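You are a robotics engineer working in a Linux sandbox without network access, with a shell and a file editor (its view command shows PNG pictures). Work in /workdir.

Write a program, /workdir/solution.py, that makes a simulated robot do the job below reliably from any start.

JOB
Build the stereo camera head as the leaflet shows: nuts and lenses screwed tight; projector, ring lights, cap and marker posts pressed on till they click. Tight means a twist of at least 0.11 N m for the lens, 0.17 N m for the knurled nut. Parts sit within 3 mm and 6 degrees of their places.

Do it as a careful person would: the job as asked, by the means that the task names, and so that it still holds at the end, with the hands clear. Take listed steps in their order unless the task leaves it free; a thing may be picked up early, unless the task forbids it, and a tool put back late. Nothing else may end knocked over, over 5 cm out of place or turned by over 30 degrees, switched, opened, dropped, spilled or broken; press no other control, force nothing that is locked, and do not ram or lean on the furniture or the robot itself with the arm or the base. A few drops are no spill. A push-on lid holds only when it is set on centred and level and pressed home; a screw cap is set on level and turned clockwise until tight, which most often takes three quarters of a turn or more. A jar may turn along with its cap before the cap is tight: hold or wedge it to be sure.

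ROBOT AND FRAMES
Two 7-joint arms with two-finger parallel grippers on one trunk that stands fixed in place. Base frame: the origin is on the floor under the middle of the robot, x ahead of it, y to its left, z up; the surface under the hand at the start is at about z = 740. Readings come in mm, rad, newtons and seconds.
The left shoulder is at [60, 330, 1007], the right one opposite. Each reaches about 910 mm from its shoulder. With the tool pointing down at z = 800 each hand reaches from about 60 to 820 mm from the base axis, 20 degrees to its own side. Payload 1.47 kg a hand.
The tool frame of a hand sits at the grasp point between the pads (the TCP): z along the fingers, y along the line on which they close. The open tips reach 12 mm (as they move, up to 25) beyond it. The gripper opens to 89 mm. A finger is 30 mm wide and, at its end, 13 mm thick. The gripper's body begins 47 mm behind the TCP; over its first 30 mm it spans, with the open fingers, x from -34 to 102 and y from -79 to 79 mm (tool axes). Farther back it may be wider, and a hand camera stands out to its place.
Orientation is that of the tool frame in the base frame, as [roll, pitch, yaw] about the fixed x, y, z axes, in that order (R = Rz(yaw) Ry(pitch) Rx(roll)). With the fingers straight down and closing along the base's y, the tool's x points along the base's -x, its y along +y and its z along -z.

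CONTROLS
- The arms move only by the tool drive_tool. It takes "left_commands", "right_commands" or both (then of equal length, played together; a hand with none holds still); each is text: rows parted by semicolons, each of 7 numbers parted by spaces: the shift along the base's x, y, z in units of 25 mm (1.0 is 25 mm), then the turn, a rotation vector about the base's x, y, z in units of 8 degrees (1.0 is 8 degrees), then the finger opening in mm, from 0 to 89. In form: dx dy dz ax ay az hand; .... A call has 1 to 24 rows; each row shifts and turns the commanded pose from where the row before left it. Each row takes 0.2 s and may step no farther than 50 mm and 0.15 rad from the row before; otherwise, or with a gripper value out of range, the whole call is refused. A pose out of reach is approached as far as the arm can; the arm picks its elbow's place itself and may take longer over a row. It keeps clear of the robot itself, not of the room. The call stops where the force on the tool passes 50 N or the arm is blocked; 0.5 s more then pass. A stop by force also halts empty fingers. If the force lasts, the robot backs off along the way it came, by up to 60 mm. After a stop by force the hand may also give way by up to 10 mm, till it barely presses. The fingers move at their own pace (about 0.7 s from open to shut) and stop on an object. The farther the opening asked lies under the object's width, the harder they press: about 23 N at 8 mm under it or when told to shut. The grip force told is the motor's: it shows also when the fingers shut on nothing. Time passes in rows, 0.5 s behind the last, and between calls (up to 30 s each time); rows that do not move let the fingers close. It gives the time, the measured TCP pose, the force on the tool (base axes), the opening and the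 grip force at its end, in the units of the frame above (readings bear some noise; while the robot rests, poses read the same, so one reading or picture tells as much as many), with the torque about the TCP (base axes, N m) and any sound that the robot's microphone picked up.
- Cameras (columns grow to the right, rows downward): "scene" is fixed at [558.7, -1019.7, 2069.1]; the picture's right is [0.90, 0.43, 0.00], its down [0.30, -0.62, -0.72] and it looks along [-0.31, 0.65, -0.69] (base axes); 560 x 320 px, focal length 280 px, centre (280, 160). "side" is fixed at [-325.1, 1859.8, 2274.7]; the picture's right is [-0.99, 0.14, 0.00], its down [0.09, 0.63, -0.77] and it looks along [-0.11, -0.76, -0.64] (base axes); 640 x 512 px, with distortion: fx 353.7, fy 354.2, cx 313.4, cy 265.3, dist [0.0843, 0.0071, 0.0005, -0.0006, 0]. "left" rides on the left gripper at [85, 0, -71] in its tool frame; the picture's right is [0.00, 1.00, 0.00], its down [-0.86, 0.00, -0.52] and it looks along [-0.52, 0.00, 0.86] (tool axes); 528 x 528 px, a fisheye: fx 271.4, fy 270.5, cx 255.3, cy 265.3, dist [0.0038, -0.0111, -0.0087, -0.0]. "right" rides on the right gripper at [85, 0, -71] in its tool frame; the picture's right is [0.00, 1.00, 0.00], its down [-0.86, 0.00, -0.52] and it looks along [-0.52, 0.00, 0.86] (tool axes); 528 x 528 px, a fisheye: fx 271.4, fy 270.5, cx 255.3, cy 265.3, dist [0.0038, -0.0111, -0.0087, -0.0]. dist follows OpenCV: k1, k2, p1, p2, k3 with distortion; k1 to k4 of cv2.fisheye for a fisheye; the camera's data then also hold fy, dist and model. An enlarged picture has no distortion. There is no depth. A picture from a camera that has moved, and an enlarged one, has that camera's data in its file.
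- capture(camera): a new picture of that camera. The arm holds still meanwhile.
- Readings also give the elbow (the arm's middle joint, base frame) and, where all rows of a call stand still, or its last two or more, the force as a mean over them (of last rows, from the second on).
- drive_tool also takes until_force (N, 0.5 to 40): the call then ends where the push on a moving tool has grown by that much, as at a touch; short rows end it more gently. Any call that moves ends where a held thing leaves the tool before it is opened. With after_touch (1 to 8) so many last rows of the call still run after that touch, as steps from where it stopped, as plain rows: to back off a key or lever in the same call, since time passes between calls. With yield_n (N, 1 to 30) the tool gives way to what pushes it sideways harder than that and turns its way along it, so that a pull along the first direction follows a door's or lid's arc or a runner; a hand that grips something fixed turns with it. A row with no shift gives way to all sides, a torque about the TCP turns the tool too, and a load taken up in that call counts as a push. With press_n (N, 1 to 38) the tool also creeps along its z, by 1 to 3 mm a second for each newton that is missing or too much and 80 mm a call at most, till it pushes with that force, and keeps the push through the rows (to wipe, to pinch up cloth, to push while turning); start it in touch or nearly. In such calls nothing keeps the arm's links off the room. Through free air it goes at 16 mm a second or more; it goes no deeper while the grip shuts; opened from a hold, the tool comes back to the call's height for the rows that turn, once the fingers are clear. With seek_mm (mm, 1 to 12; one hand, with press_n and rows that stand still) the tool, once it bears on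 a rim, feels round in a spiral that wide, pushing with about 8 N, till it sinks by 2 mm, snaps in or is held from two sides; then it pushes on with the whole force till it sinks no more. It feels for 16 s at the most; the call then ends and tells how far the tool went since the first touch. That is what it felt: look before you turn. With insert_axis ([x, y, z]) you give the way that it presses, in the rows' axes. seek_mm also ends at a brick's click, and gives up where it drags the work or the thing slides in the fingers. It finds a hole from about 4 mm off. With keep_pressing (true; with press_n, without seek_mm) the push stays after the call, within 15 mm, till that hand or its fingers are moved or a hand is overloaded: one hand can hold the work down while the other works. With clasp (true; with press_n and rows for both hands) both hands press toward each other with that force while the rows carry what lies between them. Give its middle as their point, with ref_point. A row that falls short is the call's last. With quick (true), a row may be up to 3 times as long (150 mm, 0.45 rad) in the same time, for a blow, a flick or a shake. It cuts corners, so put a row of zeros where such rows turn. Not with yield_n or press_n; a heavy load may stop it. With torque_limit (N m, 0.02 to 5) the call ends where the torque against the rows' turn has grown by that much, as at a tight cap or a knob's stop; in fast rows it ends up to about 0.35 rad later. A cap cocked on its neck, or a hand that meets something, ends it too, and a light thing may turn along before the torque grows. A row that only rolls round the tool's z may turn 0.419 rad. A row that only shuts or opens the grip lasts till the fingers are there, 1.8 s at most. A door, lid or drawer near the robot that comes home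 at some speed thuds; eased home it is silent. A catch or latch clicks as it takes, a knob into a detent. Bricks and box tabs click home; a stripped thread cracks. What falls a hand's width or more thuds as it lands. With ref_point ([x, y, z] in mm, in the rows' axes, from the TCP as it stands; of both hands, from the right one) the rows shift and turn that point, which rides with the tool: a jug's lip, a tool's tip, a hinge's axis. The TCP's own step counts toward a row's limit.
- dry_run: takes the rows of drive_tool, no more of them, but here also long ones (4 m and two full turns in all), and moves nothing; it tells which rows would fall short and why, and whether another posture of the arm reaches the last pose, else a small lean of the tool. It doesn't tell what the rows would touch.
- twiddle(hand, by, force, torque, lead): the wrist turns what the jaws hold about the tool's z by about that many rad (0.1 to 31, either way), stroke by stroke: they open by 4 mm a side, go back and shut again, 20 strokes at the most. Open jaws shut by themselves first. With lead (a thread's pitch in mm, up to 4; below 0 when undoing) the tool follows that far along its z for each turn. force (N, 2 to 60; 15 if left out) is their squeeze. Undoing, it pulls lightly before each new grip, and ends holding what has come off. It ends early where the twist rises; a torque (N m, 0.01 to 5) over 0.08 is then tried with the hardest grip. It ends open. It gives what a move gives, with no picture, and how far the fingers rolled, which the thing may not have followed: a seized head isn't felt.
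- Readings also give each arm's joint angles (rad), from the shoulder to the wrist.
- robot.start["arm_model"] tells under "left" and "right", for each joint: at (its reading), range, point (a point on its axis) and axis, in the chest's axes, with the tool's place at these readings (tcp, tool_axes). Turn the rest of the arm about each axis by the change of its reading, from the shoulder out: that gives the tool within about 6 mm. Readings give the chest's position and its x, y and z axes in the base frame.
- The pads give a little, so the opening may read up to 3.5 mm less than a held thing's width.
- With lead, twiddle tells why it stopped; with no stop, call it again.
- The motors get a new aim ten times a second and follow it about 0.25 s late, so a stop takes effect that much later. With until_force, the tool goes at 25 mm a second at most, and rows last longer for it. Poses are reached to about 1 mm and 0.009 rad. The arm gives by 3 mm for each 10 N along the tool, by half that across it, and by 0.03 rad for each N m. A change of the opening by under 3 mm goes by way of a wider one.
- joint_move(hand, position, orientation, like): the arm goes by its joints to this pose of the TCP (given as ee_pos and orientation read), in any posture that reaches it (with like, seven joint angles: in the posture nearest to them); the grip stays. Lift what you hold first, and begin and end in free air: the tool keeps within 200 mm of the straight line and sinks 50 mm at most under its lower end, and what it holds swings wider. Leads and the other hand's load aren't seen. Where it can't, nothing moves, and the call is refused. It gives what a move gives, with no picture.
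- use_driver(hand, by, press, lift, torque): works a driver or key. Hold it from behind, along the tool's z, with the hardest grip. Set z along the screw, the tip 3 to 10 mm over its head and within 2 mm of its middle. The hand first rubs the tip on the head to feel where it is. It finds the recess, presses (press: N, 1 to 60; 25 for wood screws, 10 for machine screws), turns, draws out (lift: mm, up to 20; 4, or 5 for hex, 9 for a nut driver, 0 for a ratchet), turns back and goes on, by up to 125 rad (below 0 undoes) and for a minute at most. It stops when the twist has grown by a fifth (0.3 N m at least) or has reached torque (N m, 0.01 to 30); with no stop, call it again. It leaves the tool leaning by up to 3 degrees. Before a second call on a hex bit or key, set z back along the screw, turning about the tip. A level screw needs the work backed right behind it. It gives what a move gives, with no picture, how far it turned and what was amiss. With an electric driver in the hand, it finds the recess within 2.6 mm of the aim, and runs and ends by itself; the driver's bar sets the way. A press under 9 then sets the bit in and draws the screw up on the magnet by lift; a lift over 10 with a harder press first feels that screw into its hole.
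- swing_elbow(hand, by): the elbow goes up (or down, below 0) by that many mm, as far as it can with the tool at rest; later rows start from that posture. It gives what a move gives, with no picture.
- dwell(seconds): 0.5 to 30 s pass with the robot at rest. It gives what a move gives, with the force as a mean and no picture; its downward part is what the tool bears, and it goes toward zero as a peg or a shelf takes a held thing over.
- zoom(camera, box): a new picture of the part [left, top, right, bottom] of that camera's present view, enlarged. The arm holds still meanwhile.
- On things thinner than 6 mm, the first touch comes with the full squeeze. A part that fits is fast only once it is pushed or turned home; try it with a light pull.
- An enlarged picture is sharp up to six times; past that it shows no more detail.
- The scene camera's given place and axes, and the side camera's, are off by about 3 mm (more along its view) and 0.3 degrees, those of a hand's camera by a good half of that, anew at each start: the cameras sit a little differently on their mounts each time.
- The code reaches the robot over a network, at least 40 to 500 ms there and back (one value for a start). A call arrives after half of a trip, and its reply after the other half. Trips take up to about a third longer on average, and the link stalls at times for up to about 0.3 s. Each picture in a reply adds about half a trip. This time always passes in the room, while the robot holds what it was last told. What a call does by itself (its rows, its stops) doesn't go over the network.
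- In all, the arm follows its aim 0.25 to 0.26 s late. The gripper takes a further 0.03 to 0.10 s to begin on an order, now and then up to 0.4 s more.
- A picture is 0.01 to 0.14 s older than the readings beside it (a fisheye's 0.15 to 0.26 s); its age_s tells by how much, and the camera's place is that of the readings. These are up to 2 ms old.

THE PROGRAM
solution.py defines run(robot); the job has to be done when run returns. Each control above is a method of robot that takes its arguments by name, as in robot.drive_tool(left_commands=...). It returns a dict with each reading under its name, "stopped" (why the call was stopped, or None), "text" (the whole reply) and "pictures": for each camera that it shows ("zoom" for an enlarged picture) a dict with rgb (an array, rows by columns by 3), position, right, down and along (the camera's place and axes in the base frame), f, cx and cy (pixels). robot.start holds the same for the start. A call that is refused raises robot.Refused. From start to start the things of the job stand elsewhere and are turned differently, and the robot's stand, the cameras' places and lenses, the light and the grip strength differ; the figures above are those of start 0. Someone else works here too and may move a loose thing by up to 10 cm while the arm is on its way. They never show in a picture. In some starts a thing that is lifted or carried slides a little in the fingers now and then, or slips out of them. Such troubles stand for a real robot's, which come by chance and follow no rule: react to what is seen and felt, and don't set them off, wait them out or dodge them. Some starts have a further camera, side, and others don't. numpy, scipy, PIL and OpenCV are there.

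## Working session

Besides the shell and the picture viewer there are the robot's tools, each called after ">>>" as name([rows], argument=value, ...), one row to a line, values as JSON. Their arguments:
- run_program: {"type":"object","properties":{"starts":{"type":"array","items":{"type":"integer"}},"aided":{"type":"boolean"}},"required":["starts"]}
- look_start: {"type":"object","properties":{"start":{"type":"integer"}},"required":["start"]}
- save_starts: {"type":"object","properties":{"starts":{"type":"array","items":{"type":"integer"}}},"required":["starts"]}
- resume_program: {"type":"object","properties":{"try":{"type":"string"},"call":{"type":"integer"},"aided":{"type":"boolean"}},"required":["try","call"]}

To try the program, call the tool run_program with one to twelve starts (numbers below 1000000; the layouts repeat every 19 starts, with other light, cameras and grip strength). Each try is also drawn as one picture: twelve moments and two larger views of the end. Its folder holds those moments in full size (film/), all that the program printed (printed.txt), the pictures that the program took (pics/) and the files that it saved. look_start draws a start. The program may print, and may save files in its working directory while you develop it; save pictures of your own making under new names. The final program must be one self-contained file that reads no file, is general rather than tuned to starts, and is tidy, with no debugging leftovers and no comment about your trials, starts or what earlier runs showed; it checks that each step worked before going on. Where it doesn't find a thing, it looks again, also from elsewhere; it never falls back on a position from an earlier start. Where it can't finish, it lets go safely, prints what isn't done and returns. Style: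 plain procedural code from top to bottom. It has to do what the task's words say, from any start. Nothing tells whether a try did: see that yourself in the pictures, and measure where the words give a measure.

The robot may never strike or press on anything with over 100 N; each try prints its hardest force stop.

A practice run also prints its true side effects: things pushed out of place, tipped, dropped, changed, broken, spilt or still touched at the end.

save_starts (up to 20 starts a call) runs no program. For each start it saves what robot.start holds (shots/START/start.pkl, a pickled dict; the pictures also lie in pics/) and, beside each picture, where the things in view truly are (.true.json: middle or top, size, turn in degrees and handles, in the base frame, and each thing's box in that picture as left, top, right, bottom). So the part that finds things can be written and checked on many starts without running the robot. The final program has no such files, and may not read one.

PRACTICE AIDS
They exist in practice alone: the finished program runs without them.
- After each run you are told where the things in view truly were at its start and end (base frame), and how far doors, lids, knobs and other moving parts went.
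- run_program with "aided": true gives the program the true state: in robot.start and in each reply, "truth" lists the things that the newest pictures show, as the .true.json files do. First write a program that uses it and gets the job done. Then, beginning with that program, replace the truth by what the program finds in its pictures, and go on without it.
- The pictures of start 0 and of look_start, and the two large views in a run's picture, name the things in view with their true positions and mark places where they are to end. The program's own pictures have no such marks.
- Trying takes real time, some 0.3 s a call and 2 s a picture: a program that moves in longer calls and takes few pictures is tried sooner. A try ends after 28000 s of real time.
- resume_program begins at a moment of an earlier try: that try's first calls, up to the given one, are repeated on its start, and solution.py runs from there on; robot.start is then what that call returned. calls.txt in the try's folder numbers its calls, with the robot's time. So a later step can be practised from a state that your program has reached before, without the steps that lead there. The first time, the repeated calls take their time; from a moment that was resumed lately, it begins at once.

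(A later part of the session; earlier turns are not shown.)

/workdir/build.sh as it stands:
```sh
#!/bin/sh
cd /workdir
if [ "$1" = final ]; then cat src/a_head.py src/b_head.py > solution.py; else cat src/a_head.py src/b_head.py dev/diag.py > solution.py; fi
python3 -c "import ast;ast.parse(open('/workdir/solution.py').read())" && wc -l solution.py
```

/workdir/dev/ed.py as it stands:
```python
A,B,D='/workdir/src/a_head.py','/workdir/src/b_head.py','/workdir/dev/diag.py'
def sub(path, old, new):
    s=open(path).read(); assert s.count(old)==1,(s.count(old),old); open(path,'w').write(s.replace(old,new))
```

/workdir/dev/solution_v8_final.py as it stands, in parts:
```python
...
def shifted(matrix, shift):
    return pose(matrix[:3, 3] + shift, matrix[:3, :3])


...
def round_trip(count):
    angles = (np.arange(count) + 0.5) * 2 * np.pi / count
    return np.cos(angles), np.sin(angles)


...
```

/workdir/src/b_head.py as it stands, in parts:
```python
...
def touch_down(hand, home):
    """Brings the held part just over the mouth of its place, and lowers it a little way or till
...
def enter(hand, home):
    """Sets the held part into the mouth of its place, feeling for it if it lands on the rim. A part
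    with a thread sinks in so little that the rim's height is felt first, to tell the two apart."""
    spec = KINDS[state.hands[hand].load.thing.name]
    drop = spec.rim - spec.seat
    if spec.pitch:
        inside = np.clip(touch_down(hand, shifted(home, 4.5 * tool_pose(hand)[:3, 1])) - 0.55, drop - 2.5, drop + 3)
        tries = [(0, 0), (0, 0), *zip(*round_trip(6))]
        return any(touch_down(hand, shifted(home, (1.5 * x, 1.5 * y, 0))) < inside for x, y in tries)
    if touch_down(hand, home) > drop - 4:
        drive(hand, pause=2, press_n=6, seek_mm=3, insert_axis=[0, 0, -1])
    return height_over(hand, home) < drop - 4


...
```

```bash
cd /workdir; cat > /tmp/e.py <<'EOF'
exec(open('/workdir/dev/ed.py').read())
sub(B, '''        tries = [(0, 0), (0, 0), *zip(*round_trip(6))]
        return any(touch_down(hand, shifted(home, (1.5 * x, 1.5 * y, 0))) < inside for x, y in tries)
''', '''        return any(touch_down(hand, home) < inside for _ in range(2))
''')
EOF
python3 /tmp/e.py; ./build.sh
```

```text
1862 solution.py
```

>>> run_program(starts=[401,402,407,420,421,422,423,424,425,426], aided=true)

```text
start 401: the program ran to its end; ended at 831 s after 457 calls; force stops 0; side effects: none; picture: runs/038_start401/film.png
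truly, at the start (base frame, mm): face plate middle [617.0, -70.0, 744.0], turned 92.0 degrees; camera module middle [362.0, 140.0, 761.0], turned -52.0 degrees; camera module middle [458.0, -305.0, 761.0], turned 78.0 degrees; dot projector middle [643.0, 110.0, 765.0], turned 36.0 degrees; diffuser cap middle [364.0, -420.0, 746.0], turned 129.0 degrees; lens middle [439.0, 184.0, 759.0], turned -12.0 degrees; ring light middle [705.0, 193.0, 747.0], turned -118.0 degrees; knurled nut middle [447.0, 118.0, 748.0], turned 156.0 degrees; lens middle [535.0, -321.0, 759.0], turned -46.0 degrees; ring light middle [657.0, -268.0, 747.0], turned 152.0 degrees; knurled nut middle [656.0, -368.0, 748.0], turned 141.0 degrees; marker post middle [360.0, -50.0, 789.0], turned 90.0 degrees; marker post middle [360.0, -110.0, 789.0], turned 90.0 degrees; marker post middle [360.0, -170.0, 789.0], turned 90.0 degrees; stereo head body middle [495.0, -110.0, 767.0], turned -90.0 degrees
truly, at the end (base frame, mm): face plate middle [492.0, -107.0, 782.0], turned -89.0 degrees; camera module middle [491.0, -44.0, 769.0], turned -88.0 degrees; camera module middle [492.0, -171.0, 769.0], turned 91.0 degrees; dot projector middle [492.0, -108.0, 773.0], turned 90.0 degrees; diffuser cap middle [492.0, -108.0, 795.0], turned 177.0 degrees; lens middle [491.0, -44.0, 805.0], turned -26.0 degrees; ring light middle [491.0, -43.0, 794.0], turned -145.0 degrees; knurled nut middle [498.0, 12.0, 795.0], turned 117.0 degrees; lens middle [492.0, -171.0, 805.0], turned -15.0 degrees; ring light middle [493.0, -171.0, 794.0], turned 167.0 degrees; knurled nut middle [501.0, -228.0, 795.0], turned 161.0 degrees; marker post middle [440.0, -8.0, 789.0], turned 90.0 degrees; marker post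 middle [443.0, -218.0, 789.0], turned 61.0 degrees; marker post middle [542.0, -137.0, 789.0], turned 90.0 degrees; stereo head body middle [492.0, -108.0, 767.0], turned -89.0 degrees; red plug middle [345.0, -618.0, 747.0], turned 0.0 degrees
The stereo camera head is built.

start 402: the program ran to its end; ended at 1453 s after 655 calls; force stops 0; side effects: none; picture: runs/038_start402/film.png
truly, at the start (base frame, mm): face plate middle [736.0, 71.0, 744.0], turned -78.0 degrees; camera module middle [476.0, 245.0, 761.0], turned -76.0 degrees; camera module middle [494.0, -229.0, 761.0], turned -55.0 degrees; dot projector middle [512.0, 363.0, 765.0], turned -70.0 degrees; diffuser cap middle [731.0, -155.0, 746.0], turned 158.0 degrees; lens middle [550.0, 235.0, 759.0], turned 8.0 degrees; ring light middle [651.0, 306.0, 747.0], turned 72.0 degrees; knurled nut middle [729.0, 264.0, 748.0], turned -154.0 degrees; lens middle [765.0, -224.0, 759.0], turned 133.0 degrees; ring light middle [536.0, -367.0, 747.0], turned 34.0 degrees; knurled nut middle [527.0, -138.0, 748.0], turned -88.0 degrees; marker post middle [460.0, 100.0, 789.0], turned 90.0 degrees; marker post middle [460.0, 40.0, 789.0], turned 90.0 degrees; marker post middle [460.0, -20.0, 789.0], turned 90.0 degrees; stereo head body middle [595.0, 40.0, 767.0], turned -90.0 degrees; red plug middle [445.0, -468.0, 747.0], turned 0.0 degrees
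truly, at the end (base frame, mm): face plate middle [592.0, 37.0, 782.0], turned -91.0 degrees; camera module middle [593.0, 102.0, 769.0], turned -90.0 degrees; camera module middle [591.0, -26.0, 769.0], turned 1.0 degrees; dot projector middle [592.0, 38.0, 773.0], turned -91.0 degrees; diffuser cap middle [592.0, 38.0, 795.0], turned 174.0 degrees; lens middle [593.0, 102.0, 805.0], turned -8.0 degrees; ring light middle [593.0, 101.0, 794.0], turned 41.0 degrees; knurled nut middle [601.0, 158.0, 795.0], turned -176.0 degrees; lens middle [591.0, -26.0, 805.0], turned 164.0 degrees; ring light middle [591.0, -27.0, 794.0], turned -119.0 degrees; knurled nut middle [598.0, -82.0, 795.0], turned -117.0 degrees; marker post middle [543.0, 138.0, 789.0], turned 90.0 degrees; marker post middle [540.0, -72.0, 789.0], turned 75.0 degrees; marker post middle [641.0, 7.0, 789.0], turned 99.0 degrees; red plug middle [445.0, -468.0, 747.0], turned 0.0 degrees; white plug middle [534.0, -515.0, 746.0], turned 0.0 degrees
Trying again: the nut slipped out of the fingers.
Trying again: the ring light slipped out of the fingers.
Trying again: the ring light slipped out of the fingers.
Trying again: the ring light slipped out of the fingers.
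The stereo camera head is built.

start 407: the program ran to its end; ended at 842 s after 453 calls; force stops 0; side effects: none; picture: runs/038_start407/film.png
truly, at the start (base frame, mm): face plate middle [737.0, -101.0, 744.0], turned -96.0 degrees; camera module middle [409.0, 232.0, 761.0], turned 85.0 degrees; camera module middle [393.0, -228.0, 761.0], turned -54.0 degrees; dot projector middle [441.0, 312.0, 765.0], turned -143.0 degrees; diffuser cap middle [649.0, -7.0, 746.0], turned 154.0 degrees; lens middle [503.0, 298.0, 759.0], turned 47.0 degrees; ring light middle [696.0, 165.0, 747.0], turned -83.0 degrees; knurled nut middle [525.0, 352.0, 748.0], turned -87.0 degrees; lens middle [476.0, -345.0, 759.0], turned -49.0 degrees; ring light middle [424.0, -100.0, 747.0], turned -8.0 degrees; knurled nut middle [451.0, -163.0, 748.0], turned 88.0 degrees; marker post middle [410.0, 100.0, 789.0], turned 90.0 degrees; marker post middle [410.0, 40.0, 789.0], turned 90.0 degrees; marker post middle [410.0, -20.0, 789.0], turned 90.0 degrees; stereo head body middle [545.0, 40.0, 767.0], turned -90.0 degrees; red plug middle [395.0, -468.0, 747.0], turned 0.0 degrees
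truly, at the end (base frame, mm): face plate middle [538.0, 39.0, 782.0], turned -89.0 degrees; camera module middle [537.0, 102.0, 769.0], turned 92.0 degrees; camera module middle [539.0, -26.0, 769.0], turned 2.0 degrees; dot projector middle [538.0, 38.0, 773.0], turned -90.0 degrees; diffuser cap middle [538.0, 38.0, 795.0], turned 155.0 degrees; lens middle [537.0, 102.0, 805.0], turned 33.0 degrees; ring light middle [537.0, 103.0, 794.0], turned -97.0 degrees; knurled nut middle [545.0, 158.0, 795.0], turned -109.0 degrees; lens middle [539.0, -26.0, 805.0], turned -16.0 degrees; ring light middle [539.0, -25.0, 794.0], turned 7.0 degrees; knurled nut middle [548.0, -82.0, 795.0], turned 66.0 degrees; marker post middle [487.0, 137.0, 789.0], turned 105.0 degrees; marker post middle [490.0, -73.0, 789.0], turned 76.0 degrees; marker post middle [589.0, 9.0, 789.0], turned 76.0 degrees; red plug middle [395.0, -468.0, 747.0], turned 0.0 degrees; white plug middle [484.0, -515.0, 746.0], turned 0.0 degrees
The stereo camera head is built.

start 420: the program ran to its end; ended at 972 s after 490 calls; force stops 0; side effects: none; picture: runs/038_start420/film.png
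truly, at the start (base frame, mm): face plate middle [617.0, -70.0, 744.0], turned 92.0 degrees; camera module middle [362.0, 140.0, 761.0], turned -52.0 degrees; camera module middle [458.0, -305.0, 761.0], turned 78.0 degrees; dot projector middle [643.0, 110.0, 765.0], turned 36.0 degrees; diffuser cap middle [364.0, -420.0, 746.0], turned 129.0 degrees; lens middle [439.0, 184.0, 759.0], turned -12.0 degrees; ring light middle [705.0, 193.0, 747.0], turned -118.0 degrees; knurled nut middle [447.0, 118.0, 748.0], turned 156.0 degrees; lens middle [535.0, -321.0, 759.0], turned -46.0 degrees; ring light middle [657.0, -268.0, 747.0], turned 152.0 degrees; knurled nut middle [656.0, -368.0, 748.0], turned 141.0 degrees; marker post middle [360.0, -50.0, 789.0], turned 90.0 degrees; marker post middle [360.0, -110.0, 789.0], turned 90.0 degrees; marker post middle [360.0, -170.0, 789.0], turned 90.0 degrees; stereo head body middle [495.0, -110.0, 767.0], turned -90.0 degrees
truly, at the end (base frame, mm): face plate middle [495.0, -111.0, 782.0], turned -90.0 degrees; camera module middle [495.0, -46.0, 769.0], turned -90.0 degrees; camera module middle [494.0, -174.0, 769.0], turned 91.0 degrees; dot projector middle [495.0, -110.0, 773.0], turned 89.0 degrees; diffuser cap middle [495.0, -110.0, 795.0], turned 178.0 degrees; lens middle [495.0, -46.0, 805.0], turned -39.0 degrees; ring light middle [495.0, -47.0, 794.0], turned -148.0 degrees; knurled nut middle [503.0, 10.0, 795.0], turned 115.0 degrees; lens middle [494.0, -174.0, 805.0], turned -16.0 degrees; ring light middle [494.0, -175.0, 794.0], turned 166.0 degrees; knurled nut middle [502.0, -230.0, 795.0], turned 140.0 degrees; marker post middle [445.0, -10.0, 789.0], turned 89.0 degrees; marker post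 middle [444.0, -220.0, 789.0], turned 60.0 degrees; marker post middle [545.0, -140.0, 789.0], turned 89.0 degrees; stereo head body middle [495.0, -110.0, 767.0], turned -90.0 degrees; red plug middle [345.0, -618.0, 747.0], turned 0.0 degrees
Trying again: the lens slipped out of the fingers.
The stereo camera head is built.

start 421: the program ran to its end; ended at 1568 s after 663 calls; force stops 0; side effects: none; picture: runs/038_start421/film.png
truly, at the start (base frame, mm): face plate middle [736.0, 71.0, 744.0], turned -78.0 degrees; camera module middle [476.0, 245.0, 761.0], turned -76.0 degrees; camera module middle [494.0, -229.0, 761.0], turned -55.0 degrees; dot projector middle [512.0, 363.0, 765.0], turned -70.0 degrees; diffuser cap middle [731.0, -155.0, 746.0], turned 158.0 degrees; lens middle [550.0, 235.0, 759.0], turned 8.0 degrees; ring light middle [651.0, 306.0, 747.0], turned 72.0 degrees; knurled nut middle [729.0, 264.0, 748.0], turned -154.0 degrees; lens middle [765.0, -224.0, 759.0], turned 133.0 degrees; ring light middle [536.0, -367.0, 747.0], turned 34.0 degrees; knurled nut middle [527.0, -138.0, 748.0], turned -88.0 degrees; marker post middle [460.0, 100.0, 789.0], turned 90.0 degrees; marker post middle [460.0, 40.0, 789.0], turned 90.0 degrees; marker post middle [460.0, -20.0, 789.0], turned 90.0 degrees; stereo head body middle [595.0, 40.0, 767.0], turned -90.0 degrees; red plug middle [445.0, -468.0, 747.0], turned 0.0 degrees
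truly, at the end (base frame, mm): face plate middle [596.0, 41.0, 782.0], turned -90.0 degrees; camera module middle [596.0, 105.0, 769.0], turned -89.0 degrees; camera module middle [595.0, -23.0, 769.0], turned 1.0 degrees; dot projector middle [595.0, 41.0, 773.0], turned 90.0 degrees; diffuser cap middle [595.0, 41.0, 795.0], turned -157.0 degrees; lens middle [596.0, 105.0, 805.0], turned -6.0 degrees; ring light middle [596.0, 105.0, 794.0], turned 41.0 degrees; knurled nut middle [604.0, 161.0, 795.0], turned -175.0 degrees; lens middle [595.0, -23.0, 805.0], turned -91.0 degrees; ring light middle [596.0, -23.0, 794.0], turned 63.0 degrees; knurled nut middle [603.0, -79.0, 795.0], turned -113.0 degrees; marker post middle [546.0, 141.0, 789.0], turned 89.0 degrees; marker post middle [545.0, -69.0, 789.0], turned 74.0 degrees; marker post middle [645.0, 10.0, 789.0], turned 104.0 degrees; red plug middle [445.0, -468.0, 747.0], turned 0.0 degrees; white plug middle [534.0, -515.0, 746.0], turned 0.0 degrees
Trying again: the projector slipped out of the fingers.
Trying again: the camera module is not where it was.
Trying again: the lens slipped out of the fingers.
The stereo camera head is built.

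start 422: the program ran to its end; ended at 891 s after 470 calls; force stops 0; side effects: none; picture: runs/038_start422/film.png
truly, at the start (base frame, mm): face plate middle [561.0, 89.0, 744.0], turned -89.0 degrees; camera module middle [553.0, 299.0, 761.0], turned 16.0 degrees; camera module middle [304.0, -190.0, 761.0], turned -18.0 degrees; dot projector middle [375.0, 370.0, 765.0], turned 148.0 degrees; diffuser cap middle [590.0, -90.0, 746.0], turned -110.0 degrees; lens middle [393.0, 265.0, 759.0], turned 172.0 degrees; ring light middle [673.0, 182.0, 747.0], turned -96.0 degrees; knurled nut middle [461.0, 262.0, 748.0], turned -99.0 degrees; lens middle [539.0, -249.0, 759.0], turned -177.0 degrees; ring light middle [382.0, -88.0, 747.0], turned -90.0 degrees; knurled nut middle [407.0, -191.0, 748.0], turned 73.0 degrees; marker post middle [310.0, 150.0, 789.0], turned 90.0 degrees; marker post middle [310.0, 90.0, 789.0], turned 90.0 degrees; marker post middle [310.0, 30.0, 789.0], turned 90.0 degrees; stereo head body middle [445.0, 90.0, 767.0], turned -90.0 degrees; leaflet middle [827.0, 46.0, 873.0], turned -90.0 degrees
truly, at the end (base frame, mm): face plate middle [442.0, 86.0, 782.0], turned -91.0 degrees; camera module middle [443.0, 150.0, 769.0], turned 1.0 degrees; camera module middle [441.0, 22.0, 769.0], turned 0.0 degrees; dot projector middle [442.0, 86.0, 773.0], turned 90.0 degrees; diffuser cap middle [442.0, 86.0, 795.0], turned -81.0 degrees; lens middle [443.0, 150.0, 805.0], turned 158.0 degrees; ring light middle [442.0, 150.0, 794.0], turned -112.0 degrees; knurled nut middle [451.0, 206.0, 795.0], turned -103.0 degrees; lens middle [441.0, 22.0, 805.0], turned -148.0 degrees; ring light middle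 [441.0, 22.0, 794.0], turned -94.0 degrees; knurled nut middle [449.0, -34.0, 795.0], turned 69.0 degrees; marker post middle [393.0, 186.0, 789.0], turned 104.0 degrees; marker post middle [391.0, -24.0, 789.0], turned 89.0 degrees; marker post middle [492.0, 55.0, 789.0], turned 119.0 degrees; red plug middle [295.0, -418.0, 747.0], turned 0.0 degrees; yellow plug middle [472.0, -408.0, 746.0], turned 0.0 degrees
The stereo camera head is built.

start 423: the program ran to its end; ended at 824 s after 448 calls; force stops 0; side effects: none; picture: runs/038_start423/film.png
truly, at the start (base frame, mm): face plate middle [622.0, 176.0, 744.0], turned -96.0 degrees; camera module middle [700.0, 354.0, 761.0], turned -113.0 degrees; camera module middle [347.0, -288.0, 761.0], turned 155.0 degrees; dot projector middle [451.0, 379.0, 765.0], turned -25.0 degrees; diffuser cap middle [485.0, -110.0, 746.0], turned 131.0 degrees; lens middle [394.0, 215.0, 759.0], turned -153.0 degrees; ring light middle [403.0, 301.0, 747.0], turned 55.0 degrees; knurled nut middle [469.0, 302.0, 748.0], turned 180.0 degrees; lens middle [409.0, -145.0, 759.0], turned 107.0 degrees; ring light middle [566.0, -110.0, 747.0], turned -156.0 degrees; knurled nut middle [446.0, -201.0, 748.0], turned -148.0 degrees; marker post middle [360.0, 150.0, 789.0], turned 90.0 degrees; marker post middle [360.0, 90.0, 789.0], turned 90.0 degrees; marker post middle [360.0, 30.0, 789.0], turned 90.0 degrees; stereo head body middle [495.0, 90.0, 767.0], turned -90.0 degrees; yellow plug middle [522.0, -408.0, 746.0], turned 0.0 degrees
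truly, at the end (base frame, mm): face plate middle [496.0, 90.0, 782.0], turned -90.0 degrees; camera module middle [495.0, 154.0, 769.0], turned -179.0 degrees; camera module middle [495.0, 26.0, 769.0], turned -179.0 degrees; dot projector middle [495.0, 90.0, 773.0], turned -90.0 degrees; diffuser cap middle [495.0, 90.0, 795.0], turned 146.0 degrees; lens middle [495.0, 154.0, 805.0], turned -151.0 degrees; ring light middle [496.0, 154.0, 794.0], turned 40.0 degrees; knurled nut middle [503.0, 210.0, 795.0], turned 127.0 degrees; lens middle [495.0, 26.0, 805.0], turned 124.0 degrees; ring light middle [495.0, 26.0, 794.0], turned -141.0 degrees; knurled nut middle [503.0, -30.0, 795.0], turned -155.0 degrees; marker post middle [445.0, 190.0, 789.0], turned 90.0 degrees; marker post middle [445.0, -20.0, 789.0], turned 90.0 degrees; marker post middle [545.0, 60.0, 789.0], turned 105.0 degrees; red plug middle [345.0, -418.0, 747.0], turned 0.0 degrees; white plug middle [434.0, -465.0, 746.0], turned 0.0 degrees
The stereo camera head is built.

start 424: the program ran to its end; ended at 856 s after 437 calls; force stops 0; side effects: none; picture: runs/038_start424/film.png
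truly, at the start (base frame, mm): face plate middle [668.0, 57.0, 744.0], turned -95.0 degrees; camera module middle [461.0, 201.0, 761.0], turned -96.0 degrees; camera module middle [602.0, -204.0, 761.0], turned 87.0 degrees; dot projector middle [611.0, 332.0, 765.0], turned 83.0 degrees; diffuser cap middle [592.0, 46.0, 746.0], turned 71.0 degrees; lens middle [541.0, 282.0, 759.0], turned -58.0 degrees; ring light middle [627.0, 254.0, 747.0], turned -135.0 degrees; knurled nut middle [378.0, 189.0, 748.0], turned -64.0 degrees; lens middle [622.0, -272.0, 759.0], turned -144.0 degrees; ring light middle [493.0, -258.0, 747.0], turned -69.0 degrees; knurled nut middle [332.0, -388.0, 748.0], turned -172.0 degrees; marker post middle [360.0, 50.0, 789.0], turned 90.0 degrees; marker post middle [360.0, -10.0, 789.0], turned 90.0 degrees; marker post middle [360.0, -70.0, 789.0], turned 90.0 degrees; stereo head body middle [495.0, -10.0, 767.0], turned -90.0 degrees; yellow plug middle [522.0, -508.0, 746.0], turned 0.0 degrees
truly, at the end (base frame, mm): face plate middle [489.0, -15.0, 782.0], turned -91.0 degrees; camera module middle [491.0, 49.0, 769.0], turned -91.0 degrees; camera module middle [489.0, -79.0, 769.0], turned 90.0 degrees; dot projector middle [490.0, -15.0, 773.0], turned 89.0 degrees; diffuser cap middle [490.0, -15.0, 795.0], turned 46.0 degrees; lens middle [491.0, 49.0, 805.0], turned -73.0 degrees; ring light middle [491.0, 49.0, 794.0], turned -151.0 degrees; knurled nut middle [501.0, 105.0, 795.0], turned -93.0 degrees; lens middle [489.0, -79.0, 805.0], turned -129.0 degrees; ring light middle [488.0, -79.0, 794.0], turned -56.0 degrees; knurled nut middle [495.0, -135.0, 795.0], turned -166.0 degrees; marker post middle [442.0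, 87.0, 789.0], turned 104.0 degrees; marker post middle [438.0, -123.0, 789.0], turned 74.0 degrees; marker post middle [539.0, -46.0, 789.0], turned 74.0 degrees; red plug middle [345.0, -518.0, 747.0], turned 0.0 degrees; yellow plug middle [522.0, -508.0, 746.0], turned 0.0 degrees
The stereo camera head is built.

start 425: the program ran to its end; ended at 929 s after 477 calls; force stops 0; side effects: none; picture: runs/038_start425/film.png
truly, at the start (base frame, mm): face plate middle [662.0, -9.0, 744.0], turned 69.0 degrees; camera module middle [453.0, 308.0, 761.0], turned 152.0 degrees; camera module middle [383.0, -56.0, 761.0], turned 110.0 degrees; dot projector middle [387.0, 261.0, 765.0], turned -161.0 degrees; diffuser cap middle [597.0, -195.0, 746.0], turned 148.0 degrees; lens middle [372.0, 431.0, 759.0], turned -176.0 degrees; ring light middle [683.0, 261.0, 747.0], turned 116.0 degrees; knurled nut middle [526.0, 363.0, 748.0], turned 58.0 degrees; lens middle [394.0, -251.0, 759.0], turned -98.0 degrees; ring light middle [392.0, -145.0, 747.0], turned 111.0 degrees; knurled nut middle [401.0, 104.0, 748.0], turned -63.0 degrees; marker post middle [360.0, 150.0, 789.0], turned 90.0 degrees; marker post middle [360.0, 90.0, 789.0], turned 90.0 degrees; marker post middle [360.0, 30.0, 789.0], turned 90.0 degrees; stereo head body middle [495.0, 90.0, 767.0], turned -90.0 degrees
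truly, at the end (base frame, mm): face plate middle [495.0, 91.0, 782.0], turned -90.0 degrees; camera module middle [495.0, 154.0, 769.0], turned 91.0 degrees; camera module middle [495.0, 27.0, 769.0], turned 91.0 degrees; dot projector middle [495.0, 91.0, 773.0], turned -89.0 degrees; diffuser cap middle [495.0, 91.0, 795.0], turned 178.0 degrees; lens middle [495.0, 154.0, 805.0], turned 140.0 degrees; ring light middle [495.0, 155.0, 794.0], turned 101.0 degrees; knurled nut middle [502.0, 211.0, 795.0], turned 28.0 degrees; lens middle [495.0, 27.0, 805.0], turned -66.0 degrees; ring light middle [496.0, 27.0, 794.0], turned 126.0 degrees; knurled nut middle [504.0, -29.0, 795.0], turned -176.0 degrees; marker post middle [445.0, 190.0, 789.0], turned 89.0 degrees; marker post middle [446.0, -20.0, 789.0], turned 91.0 degrees; marker post middle [545.0, 61.0, 789.0], turned 105.0 degrees; red plug middle [345.0, -418.0, 747.0], turned 0.0 degrees; white plug middle [434.0, -465.0, 746.0], turned 0.0 degrees
The stereo camera head is built.

start 426: the program ran to its end; ended at 1064 s after 524 calls; force stops 0; side effects: none; picture: runs/038_start426/film.png
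truly, at the start (base frame, mm): face plate middle [737.0, -101.0, 744.0], turned -96.0 degrees; camera module middle [409.0, 231.0, 761.0], turned 85.0 degrees; camera module middle [393.0, -228.0, 761.0], turned -54.0 degrees; dot projector middle [441.0, 312.0, 765.0], turned -143.0 degrees; diffuser cap middle [649.0, -7.0, 746.0], turned 154.0 degrees; lens middle [503.0, 298.0, 759.0], turned 47.0 degrees; ring light middle [696.0, 165.0, 747.0], turned -83.0 degrees; knurled nut middle [526.0, 351.0, 748.0], turned -87.0 degrees; lens middle [476.0, -345.0, 759.0], turned -49.0 degrees; ring light middle [424.0, -100.0, 747.0], turned -8.0 degrees; knurled nut middle [451.0, -163.0, 748.0], turned 88.0 degrees; marker post middle [410.0, 100.0, 789.0], turned 90.0 degrees; marker post middle [410.0, 40.0, 789.0], turned 90.0 degrees; marker post middle [410.0, -20.0, 789.0], turned 90.0 degrees; stereo head body middle [545.0, 40.0, 767.0], turned -90.0 degrees
truly, at the end (base frame, mm): face plate middle [539.0, 41.0, 782.0], turned -90.0 degrees; camera module middle [538.0, 105.0, 769.0], turned 92.0 degrees; camera module middle [540.0, -23.0, 769.0], turned 1.0 degrees; dot projector middle [539.0, 41.0, 773.0], turned -89.0 degrees; diffuser cap middle [539.0, 41.0, 795.0], turned 169.0 degrees; lens middle [538.0, 105.0, 805.0], turned 33.0 degrees; ring light middle [538.0, 105.0, 794.0], turned -98.0 degrees; knurled nut middle [546.0, 161.0, 795.0], turned -108.0 degrees; lens middle [540.0, -23.0, 805.0], turned -19.0 degrees; ring light middle [539.0, -23.0, 794.0], turned 3.0 degrees; knurled nut middle [548.0, -79.0, 795.0], turned 64.0 degrees; marker post middle [488.0, 140.0, 789.0], turned 106.0 degrees; marker post middle [490.0, -70.0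, 789.0], turned 75.0 degrees; marker post middle [589.0, 11.0, 789.0], turned 75.0 degrees; red plug middle [395.0, -468.0, 747.0], turned 0.0 degrees; white plug middle [484.0, -515.0, 746.0], turned 0.0 degrees
The stereo camera head is built.
```

```bash
cd /workdir; cat dev/chk.py; for r in runs/038_*; do echo $r; grep "back off\|entered False\|tight False\|pushed False" $r/log.txt | cut -c1-190; done
```

```text
import numpy as np
# order: plate, module+, module-, projector, cap, lens+, ring+, nut+, lens-, ring-, nut-, post(-50,100), post(-50,-110), post(50,-30)
M=np.array([(0,0),(0,64),(0,-64),(0,0),(0,0),(0,64),(0,64),(8,120.3),(0,-64),(0,-64),(8,-120.3),(-50,100),(-50,-110),(50,-30)],float)
def check(n,s):
    P=np.array(s.split(),float).reshape(-1,2); a,b=M-M.mean(0),P-P.mean(0)
    t=np.arctan2((a[:,0]*b[:,1]-a[:,1]*b[:,0]).sum(),(a*b).sum()); R=np.array([[np.cos(t),-np.sin(t)],[np.sin(t),np.cos(t)]])
    print(n,'body turned',round(np.degrees(t),1),'worst offset mm',np.linalg.norm(a@R.T-b,axis=1).max().round(1))
if __name__=='__main__':
  for n,s in {314:"446 -16 445 49 446 -79 446 -15 446 -15 445 49 446 48 453 105 446 -79 447 -80 454 -135 395 85 396 -125 496 -45",
315:"489 36 489 100 489 -29 489 35 489 35 489 100 489 100 498 155 489 -29 489 -28 496 -85 440 136 438 -74 539 5",
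316:"544 36 546 101 542 -27 544 37 544 37 546 101 545 100 555 157 542 -27 542 -28 549 -83 496 138 491 -72 593 6",
317:"545 41 543 105 544 -23 544 41 544 41 543 105 544 105 551 161 544 -23 545 -23 553 -79 493 140 495 -70 594 11",
318:"544 -13 545 52 543 -76 544 -12 544 -12 545 52 545 51 553 108 543 -76 542 -77 550 -132 495 89 492 -121 593 -43",
319:"543 39 544 103 542 -25 543 39 543 39 544 103 544 103 553 159 542 -25 543 -25 549 -81 495 140 492 -70 593 9",
320:"590 -18 588 46 592 -82 590 -18 590 -18 588 46 587 46 594 102 592 -82 592 -82 601 -138 537 80 543 -130 641 -47",
321:"595 40 594 104 594 -24 594 40 594 40 594 104 594 104 602 160 594 -24 595 -24 602 -80 544 140 544 -70 644 10",
322:"491 -108 490 -45 493 -172 491 -108 491 -108 490 -45 489 -44 496 12 493 -172 493 -172 502 -228 439 -10 444 -219 542 -137",
323:"592 -13 591 52 592 -76 591 -12 591 -12 591 52 591 51 599 108 592 -76 592 -77 600 -132 541 88 542 -122 642 -42"}.items(): check(n,s)
runs/038_start401
 142   275   entered False
runs/038_start402
 183   450   tight False calls 18
 199   543   tight False calls 4
 215   569 !! back off  the nut slipped out of the fingers score 0.82 [([729.0, 264.0, 748.0], 0), ([602.0, -82.0, 795.0], 0)]
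 244   708   tight False calls 4
 450  1117 !! back off  the ring light slipped out of the fingers score 0.83 [([651.0, 306.0, 747.0], 0), ([536.0, -368.0, 747.0], 0)]
 484  1183 !! back off  the ring light slipped out of the fingers score 0.88 [([651.0, 306.0, 747.0], 0), ([541.0, -351.0, 747.0], 0)]
 518  1243 !! back off  the ring light slipped out of the fingers score 0.86 [([651.0, 306.0, 747.0], 0), ([571.0, -133.0, 747.0], 0)]
runs/038_start407
runs/038_start420
 284   609 !! back off  the lens slipped out of the fingers score 0.78 [([443.0, 183.0, 759.0], 0), ([494.0, -174.0, 805.0], 0)]
runs/038_start421
  48   133 !! back off  the projector slipped out of the fingers score 0.76 [([533.0, 193.0, 753.0], 90)]
 179   516 !! back off  the camera module is not where it was score 0.04 [([442.0, 283.0, 761.0], 0), ([595.0, -24.0, 769.0], 0)]
 361   921 !! back off  the lens slipped out of the fingers score 0.79 [([550.0, 235.0, 759.0], 0), ([640.0, -280.0, 756.0], 90)]
runs/038_start422
 361   737   pushed False
runs/038_start423
runs/038_start424
runs/038_start425
runs/038_start426
```

View /workdir/runs/038_start402/film.png

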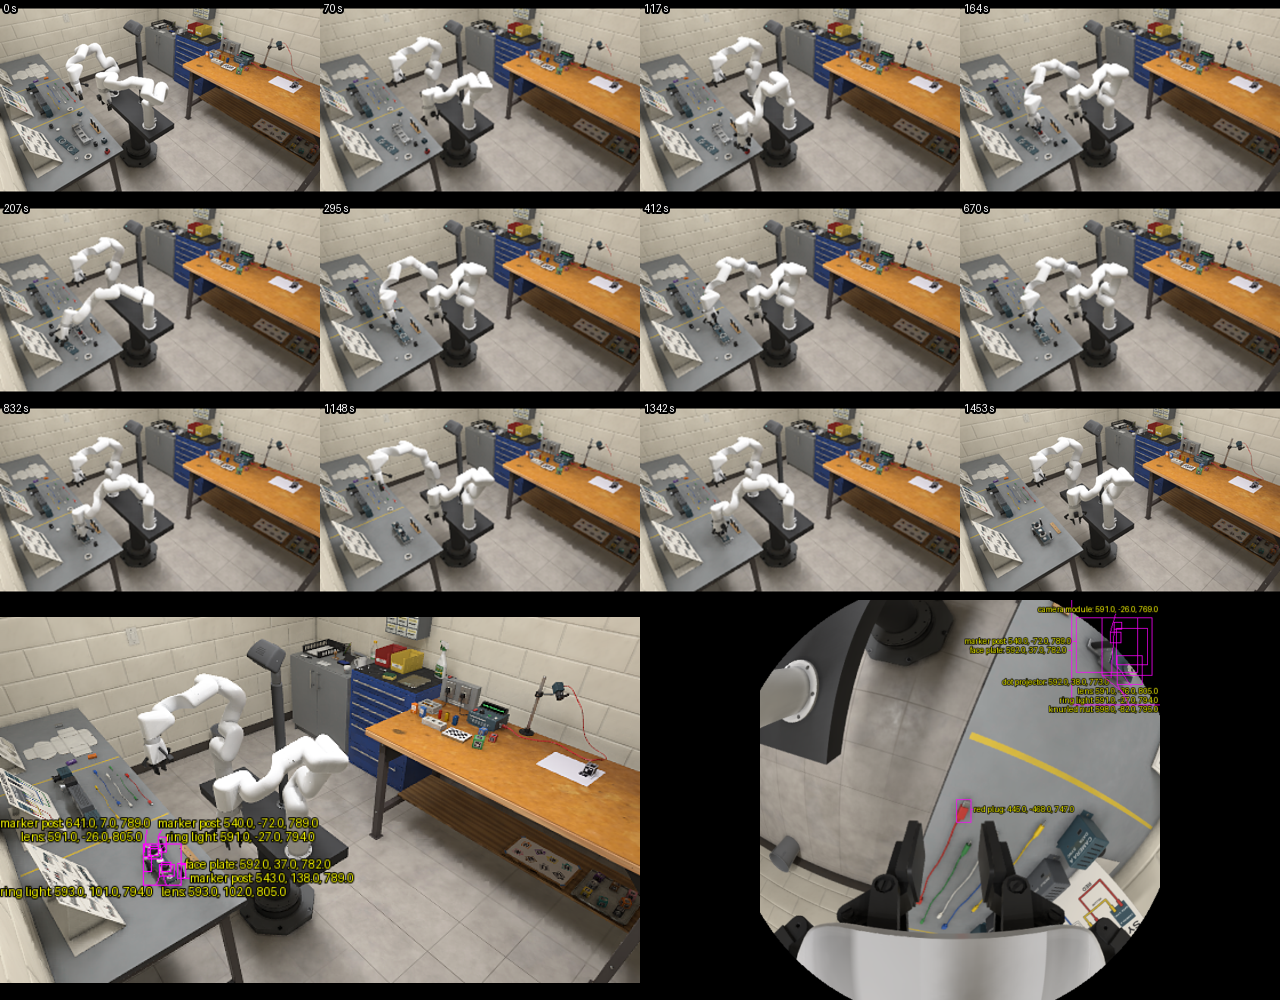

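```bash
cd /workdir; n=$(grep -n "== nut (8, -120" runs/038_start402/log.txt | cut -d: -f1); m=$(grep -n "== lens (0, -64" runs/038_start402/log.txt | cut -d: -f1); sed -n "${n},${m}p" runs/038_start402/log.txt | grep -v "until_force': 6" | cut -c1-300
```

```text
 135   250 == nut (8, -120.3)
 135   250 plan ('right', 0, (0.0, 0.0, 0.0, 1.0), 'tilt', 0, 0, 'at', array([ 526.4, -138.8,  740. ]), 'yaw', -105, '->', -105, 41, 41)
 139   259   thing 0.84 moved [ 0.7 -0.2  0. ] true-est [-0.1  0.9 -0.5] yaw -88.0 tilt 0
 141   262   thing 0.8 moved [-0.1  0.3  0. ] true-est [ 0.   0.6 -0.5] yaw -88.0 tilt 0
 149   270   load 0.8 slid [-0.5  0.   1.3] [-0.5  0.3 -0. ] true-est [ 0.5 -0.4 -1.1] yaw -88.0 tilt 0
 149   270   body 0.76 moved [-0.8  0.5  0. ] 0.37 true-est [0.8 0.1 0. ] yaw -90.0 tilt 0
 149   270   seat 0.66 shift [-0.   0.4]
 151   274     drive {'until_force': 3} {'stopped': 'the force on the tool changed by as much as was asked'} [607.4, -82.1, 823.2] F [-0.2, -0.6, 0.4] gap 24.7
 151   274      rel [ 4.2 -1.2  8.7] 0.3 stop {'until_force': 3}
 154   277     drive {'until_force': 3} {'stopped': 'the force on the tool changed by as much as was asked'} [603.1, -80.4, 822.0] F [0.5, 0.3, -1.4] gap 24.7
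 154   277      rel [-0.1  0.4  7.5] 0.3 stop {'until_force': 3}
 154   277   entered True
 157   279   body 0.69 moved [ 1.5 -1.3  0. ] 0.06 true-est [-0.6  1.1  0. ] yaw -90.0 tilt 0
 157   279   inspect 0.74 height 5.6 off [-0.1  0. ] true-est [-0.6  1.3  0.4] yaw -88.0 tilt 0
 157   279 plan ('right', 0, (0.0, 0.0, 0.0, 1.0), 'tilt', 0, 0, 'at', array([603.6, -81.3, 792.1]), 'yaw', -105, '->', -105, 41, 41)
 159   281   thing 0.8 moved [-0.6  0.6  0. ] true-est [-0.1  0.8  0.4] yaw -88.0 tilt 0
 161   283   thing 0.8 moved [0.3 0.1 0. ] true-est [-0.4  0.7  0.4] yaw -88.0 tilt 0
 180   347     drive {'torque_limit': 0.1375} {'stopped': 'the torque grew by the amount asked'} [602.7, -80.7, 815.4] F [0.1, 1.2, 0.1] gap 23.9
 181   383     twidd {'by': 4, 'lead': 1.0, 'torque': 0.25} {'fingers rolled': '3.997', 'strokes': '5'} [602.3, -80.9, 814.9] F [-1.1, 0.1, 0.7] gap 37.4
 182   412     twidd {'by': 4, 'lead': 1.0, 'torque': 0.25} {'fingers rolled': '3.997', 'strokes': '4'} [602.1, -80.4, 814.6] F [0.0, -0.2, 0.3] gap 38.6
 183   450     twidd {'by': 4, 'lead': 1.0, 'torque': 0.25} {'fingers rolled': '3.997', 'strokes': '6'} [603.1, -80.6, 814.7] F [-0.3, -0.3, -0.5] gap 37.7
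 183   450   tight False calls 18
 186   452   body 0.8 moved [-0.5  0.1  0. ] -0.21 true-est [-0.1 -0.   0. ] yaw -90.0 tilt 0
 186   452   inspect 0.78 height 1.0 off [-0.1  0.2] true-est [-0.6  0.1  0.5] yaw -113.0 tilt 0
 186   452 plan ('right', 0, (0.0, 0.0, 0.0, 1.0), 'tilt', 0, 0, 'at', array([602.6, -81.1, 786. ]), 'yaw', -105, '->', -105, 41, 41)
 189   460   thing 0.83 moved [ 0.2 -1.5  0. ] true-est [-0.8  1.6  0.5] yaw -113.0 tilt 0
 191   463   thing 0.76 moved [-0.6  0.6  0. ] true-est [-0.2  1.   0.5] yaw -113.0 tilt 0
 196   469     drive {'torque_limit': 0.1375} {'stopped': 'the torque grew by the amount asked'} [602.3, -81.1, 815.4] F [0.1, 1.0, 1.3] gap 24.4
 197   489     twidd {'by': 4, 'lead': 1.0, 'torque': 0.25} {'fingers rolled': '3.997', 'strokes': '3'} [602.7, -80.9, 815.4] F [0.2, 1.0, 0.5] gap 37.1
 198   508     twidd {'by': 4, 'lead': 1.0, 'torque': 0.25} {'fingers rolled': '3.997', 'strokes': '3'} [602.5, -81.3, 815.0] F [-0.3, 0.8, -0.5] gap 37.7
 199   543     twidd {'by': 4, 'lead': 1.0, 'torque': 0.25} {'fingers rolled': '3.997', 'strokes': '6'} [602.5, -79.7, 814.8] F [-0.4, 0.2, 0.3] gap 36.9
 199   543   tight False calls 4
 202   546   body 0.81 moved [-0.3  0.7  0. ] -0.14 true-est [ 0.1 -0.8  0. ] yaw -90.0 tilt 0
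 202   546   inspect 0.76 height 1.3 off [-0.2  0.1] true-est [-0.4 -0.5 -1.5] yaw -115.0 tilt 0
 202   546 plan ('right', 0, (0.0, 0.0, 0.0, 1.0), 'tilt', 0, 0, 'at', array([602.4, -80.5, 788. ]), 'yaw', -105, '->', -105, 41, 41)
 205   554   thing 0.84 moved [-0.1 -0.2  0. ] true-est [-0.4 -0.3 -1.5] yaw -115.0 tilt 0
 207   556   thing 0.82 moved [-0.2  0.2  0. ] true-est [-0.2 -0.5 -1.5] yaw -115.0 tilt 0
 212   563     drive {} {'stopped': 'the held thing left the tool'} [604.0, -80.7, 836.8] F [0.2, 0.3, 0.4] gap 21.3
 214   566     drive {'until_force': 2} {'stopped': 'the held thing left the tool'} [603.9, -80.6, 836.5] F [1.3, 0.9, -0.5] gap 20.3
 215   569 !! back off  the nut slipped out of the fingers score 0.82 [([729.0, 264.0, 748.0], 0), ([602.0, -82.0, 795.0], 0)]
 231   605   body 0.68 moved [ 1.2  0.1 -0. ] -0.46 true-est [-0.8 -0.   0. ] yaw -90.0 tilt 0
 231   605   inspect 0.77 height -1.4 off [-0.2  0. ] true-est [0.4 0.3 1.2] yaw -115.0 tilt 0
 231   605   on seat? True
 231   605 stock [('ring', [536, -368], 0), ('ring', [649, 305], 0), ('lens', [765, -224], 0), ('lens', [549, 234], 0), ('mark', [459, 40], 0), ('mark', [459, -20], 0), ('mark', [459, 100], 0), ('cap', [730, -155], 0), ('nut', [727, 263], 0), ('nut', [602, -82], 0)] body [594.8  38.  740. ] -0.5
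 232   605   body 0.7 moved [ 0.1 -0.1  0. ] -0.53 true-est [-0.9  0.1  0. ] yaw -90.0 tilt 0
 232   605   inspect 0.77 height -1.4 off [-0.2  0. ] true-est [0.5 0.4 1.3] yaw -115.0 tilt 0
 232   605 plan ('right', 0, (0.0, 0.0, 0.0, 1.0), 'tilt', 0, 0, 'at', array([601.5, -82.4, 785.2]), 'yaw', -105, '->', -106, 41, 41)
 234   606   thing 0.79 moved [-0.5 -0.1  0. ] true-est [1.  0.5 1.3] yaw -115.0 tilt 0
 236   609   thing 0.79 moved [-0.2 -0.6  0. ] true-est [1.2 1.1 1.3] yaw -115.0 tilt 0
 241   614     drive {'torque_limit': 0.1375} {'stopped': 'the torque grew by the amount asked'} [600.6, -82.5, 814.1] F [-1.1, -0.9, 0.2] gap 24.5
 242   634     twidd {'by': 4, 'lead': 1.0, 'torque': 0.25} {'fingers rolled': '3.997', 'strokes': '3'} [601.5, -81.4, 814.5] F [0.5, 0.9, -0.4] gap 37.3
 243   670     twidd {'by': 4, 'lead': 1.0, 'torque': 0.25} {'fingers rolled': '3.997', 'strokes': '5'} [600.4, -82.2, 814.4] F [0.1, -0.1, -0.1] gap 38.0
 244   708     twidd {'by': 4, 'lead': 1.0, 'torque': 0.25} {'fingers rolled': '3.997', 'strokes': '6'} [600.3, -82.2, 814.8] F [0.8, 0.4, -0.6] gap 37.0
 244   708   tight False calls 4
 247   710   body 0.78 moved [-1.4 -0.1  0. ] -0.4 true-est [0.6 0.2 0. ] yaw -91.0 tilt 0
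 247   710   inspect 0.76 height 1.1 off [-0.2  0.1] true-est [ 0.6  0.4 -0.7] yaw -117.0 tilt 0
 247   710 plan ('right', 0, (0.0, 0.0, 0.0, 1.0), 'tilt', 0, 0, 'at', array([600.4, -82.4, 787.2]), 'yaw', -105, '->', -105, 41, 41)
 250   717   thing 0.84 moved [0.3 0.3 0. ] true-est [ 0.3  0.1 -0.7] yaw -117.0 tilt 0
 252   720   thing 0.84 moved [-0.3  0.5  0. ] true-est [ 0.6 -0.4 -0.7] yaw -117.0 tilt 0
 257   726     drive {'torque_limit': 0.1375} {'stopped': 'the torque grew by the amount asked'} [600.2, -81.6, 816.9] F [0.1, 0.6, 0.3] gap 24.8
 258   743     twidd {'by': 4, 'lead': 1.0, 'torque': 0.25} {'stopped': 'the twist at the wrist rose to the torque asked for', 'fingers rolled': '2.147', 'strokes': '3'} [599.6, -82.2, 816.8] F [0.1, 0.3, -0.1] gap 37.0
 258   743   tight True calls 2
 261   745   body 0.66 moved [-0.4 -1.1  0. ] -0.05 true-est [0.9 1.2 0. ] yaw -91.0 tilt 0
 261   745   inspect 0.79 height 2.6 off [-0.   0.1] true-est [-0.9  1.4 -3. ] yaw -118.0 tilt 0
 261   745 plan ('right', 0, (0.0, 0.0, 0.0, 1.0), 'tilt', 0, 0, 'at', array([600.9, -83.4, 789.5]), 'yaw', -105, '->', -105, 41, 41)
 263   749   thing 0.82 moved [-0.5  2.   0. ] true-est [-0.4 -0.6 -3. ] yaw -118.0 tilt 0
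 265   751   thing 0.83 moved [0.2 0.3 0. ] true-est [-0.6 -0.9 -3. ] yaw -118.0 tilt 0
 270   757     drive {'torque_limit': 0.1375} {'stopped': 'the torque grew by the amount asked'} [600.9, -81.2, 819.4] F [-0.2, -0.7, 1.1] gap 24.7
 271   770     twidd {'by': 4, 'lead': 1.0, 'torque': 0.25} {'stopped': 'the twist at the wrist rose to the torque asked for', 'fingers rolled': '0.663', 'strokes': '2'} [600.9, -80.8, 819.1] F [0.5, 0.0, 0.0] gap 38.5
 271   770   tight True calls 2
 274   773   body 0.67 moved [0.8 0.1 0. ] -1.01 true-est [-0.8  1.1  0. ] yaw -91.0 tilt 0
 274   773   inspect 0.72 height -0.6 off [-0.2  0.1] true-est [0.5 1.4 1. ] yaw -118.0 tilt 0
 274   773 == nut (8, 120.3)
 274   773 plan ('left', 1, (0.0, 0.0, 0.0, 1.0), 'tilt', 0, 0, 'at', array([727.1, 263.3, 740. ]), 'yaw', 120, '->', 119, 41, 41)
 278   781   thing 0.76 moved [1.  0.4 0. ] true-est [ 0.9  0.3 -0.5] yaw -154.0 tilt 0
 280   783   thing 0.74 moved [0.2 0.5 0. ] true-est [ 0.7 -0.2 -0.5] yaw -154.0 tilt 0
 288   792   load 0.75 slid [-0.3 -0.7 -0.2] [-1.7 -1.5 -0. ] true-est [ 1.   0.1 -0.2] yaw -156.0 tilt 0
 288   792   body 0.79 moved [-0.5 -0.5  0. ] -0.8 true-est [-0.3  1.6  0. ] yaw -91.0 tilt 0
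 288   792   seat 0.67 shift [-0.5  0.1]
 290   796     drive {'until_force': 3} {'stopped': 'the force on the tool changed by as much as was asked'} [600.0, 154.5, 823.0] F [-1.1, 0.0, -1.0] gap 25.0
 290   796      rel [-3.6 -1.9  7.5] 0.1 stop {'until_force': 3}
 292   798     drive {'until_force': 3} {'stopped': 'the force on the tool changed by as much as was asked'} [603.3, 157.2, 822.1] F [-0.1, -0.3, 0.6] gap 25.0
 292   798      rel [-0.3  0.8  6.6] 0.1 stop {'until_force': 3}
 292   798   entered True
 295   800   body 0.84 moved [ 0.2 -0.8  0. ] -0.71 true-est [-0.2  1.6  0. ] yaw -91.0 tilt 0
 295   800   inspect 0.7 height 7.0 off [-0.1  0. ] true-est [ 0.4  1.4 -0.4] yaw -155.0 tilt 0
 295   800 plan ('left', 0, (0.0, 0.0, 0.0, 1.0), 'tilt', 0, 0, 'at', array([602.6, 156.6, 792.9]), 'yaw', 119, '->', 104, 41, 41)
 297   802   thing 0.72 moved [-0.6  0.1  0. ] true-est [ 1.   1.2 -0.4] yaw -155.0 tilt 0
 299   804   thing 0.71 moved [-0.4  0.6  0. ] true-est [ 1.4  0.6 -0.4] yaw -155.0 tilt 0
 318   868     drive {'torque_limit': 0.1375} {'stopped': 'the torque grew by the amount asked'} [601.2, 158.1, 817.0] F [2.1, 0.6, 0.5] gap 23.8
 319   879     twidd {'by': 4, 'lead': 1.0, 'torque': 0.25} {'stopped': 'the twist at the wrist rose to the torque asked for', 'fingers rolled': '0.035', 'strokes': '2'} [601.3, 158.9, 817.0] F [-0.1, 0.7, 0.8] gap 36.4
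 319   879   tight True calls 16
 322   881   body 0.85 moved [-1.4  0.7  0. ] -0.51 true-est [0.2 0.9 0. ] yaw -90.0 tilt 0
 322   881   inspect 0.68 height 0.6 off [-0.2  0.1] true-est [ 0.3  0.6 -0.5] yaw -176.0 tilt 0
 322   881 == lens (0, -64)
```

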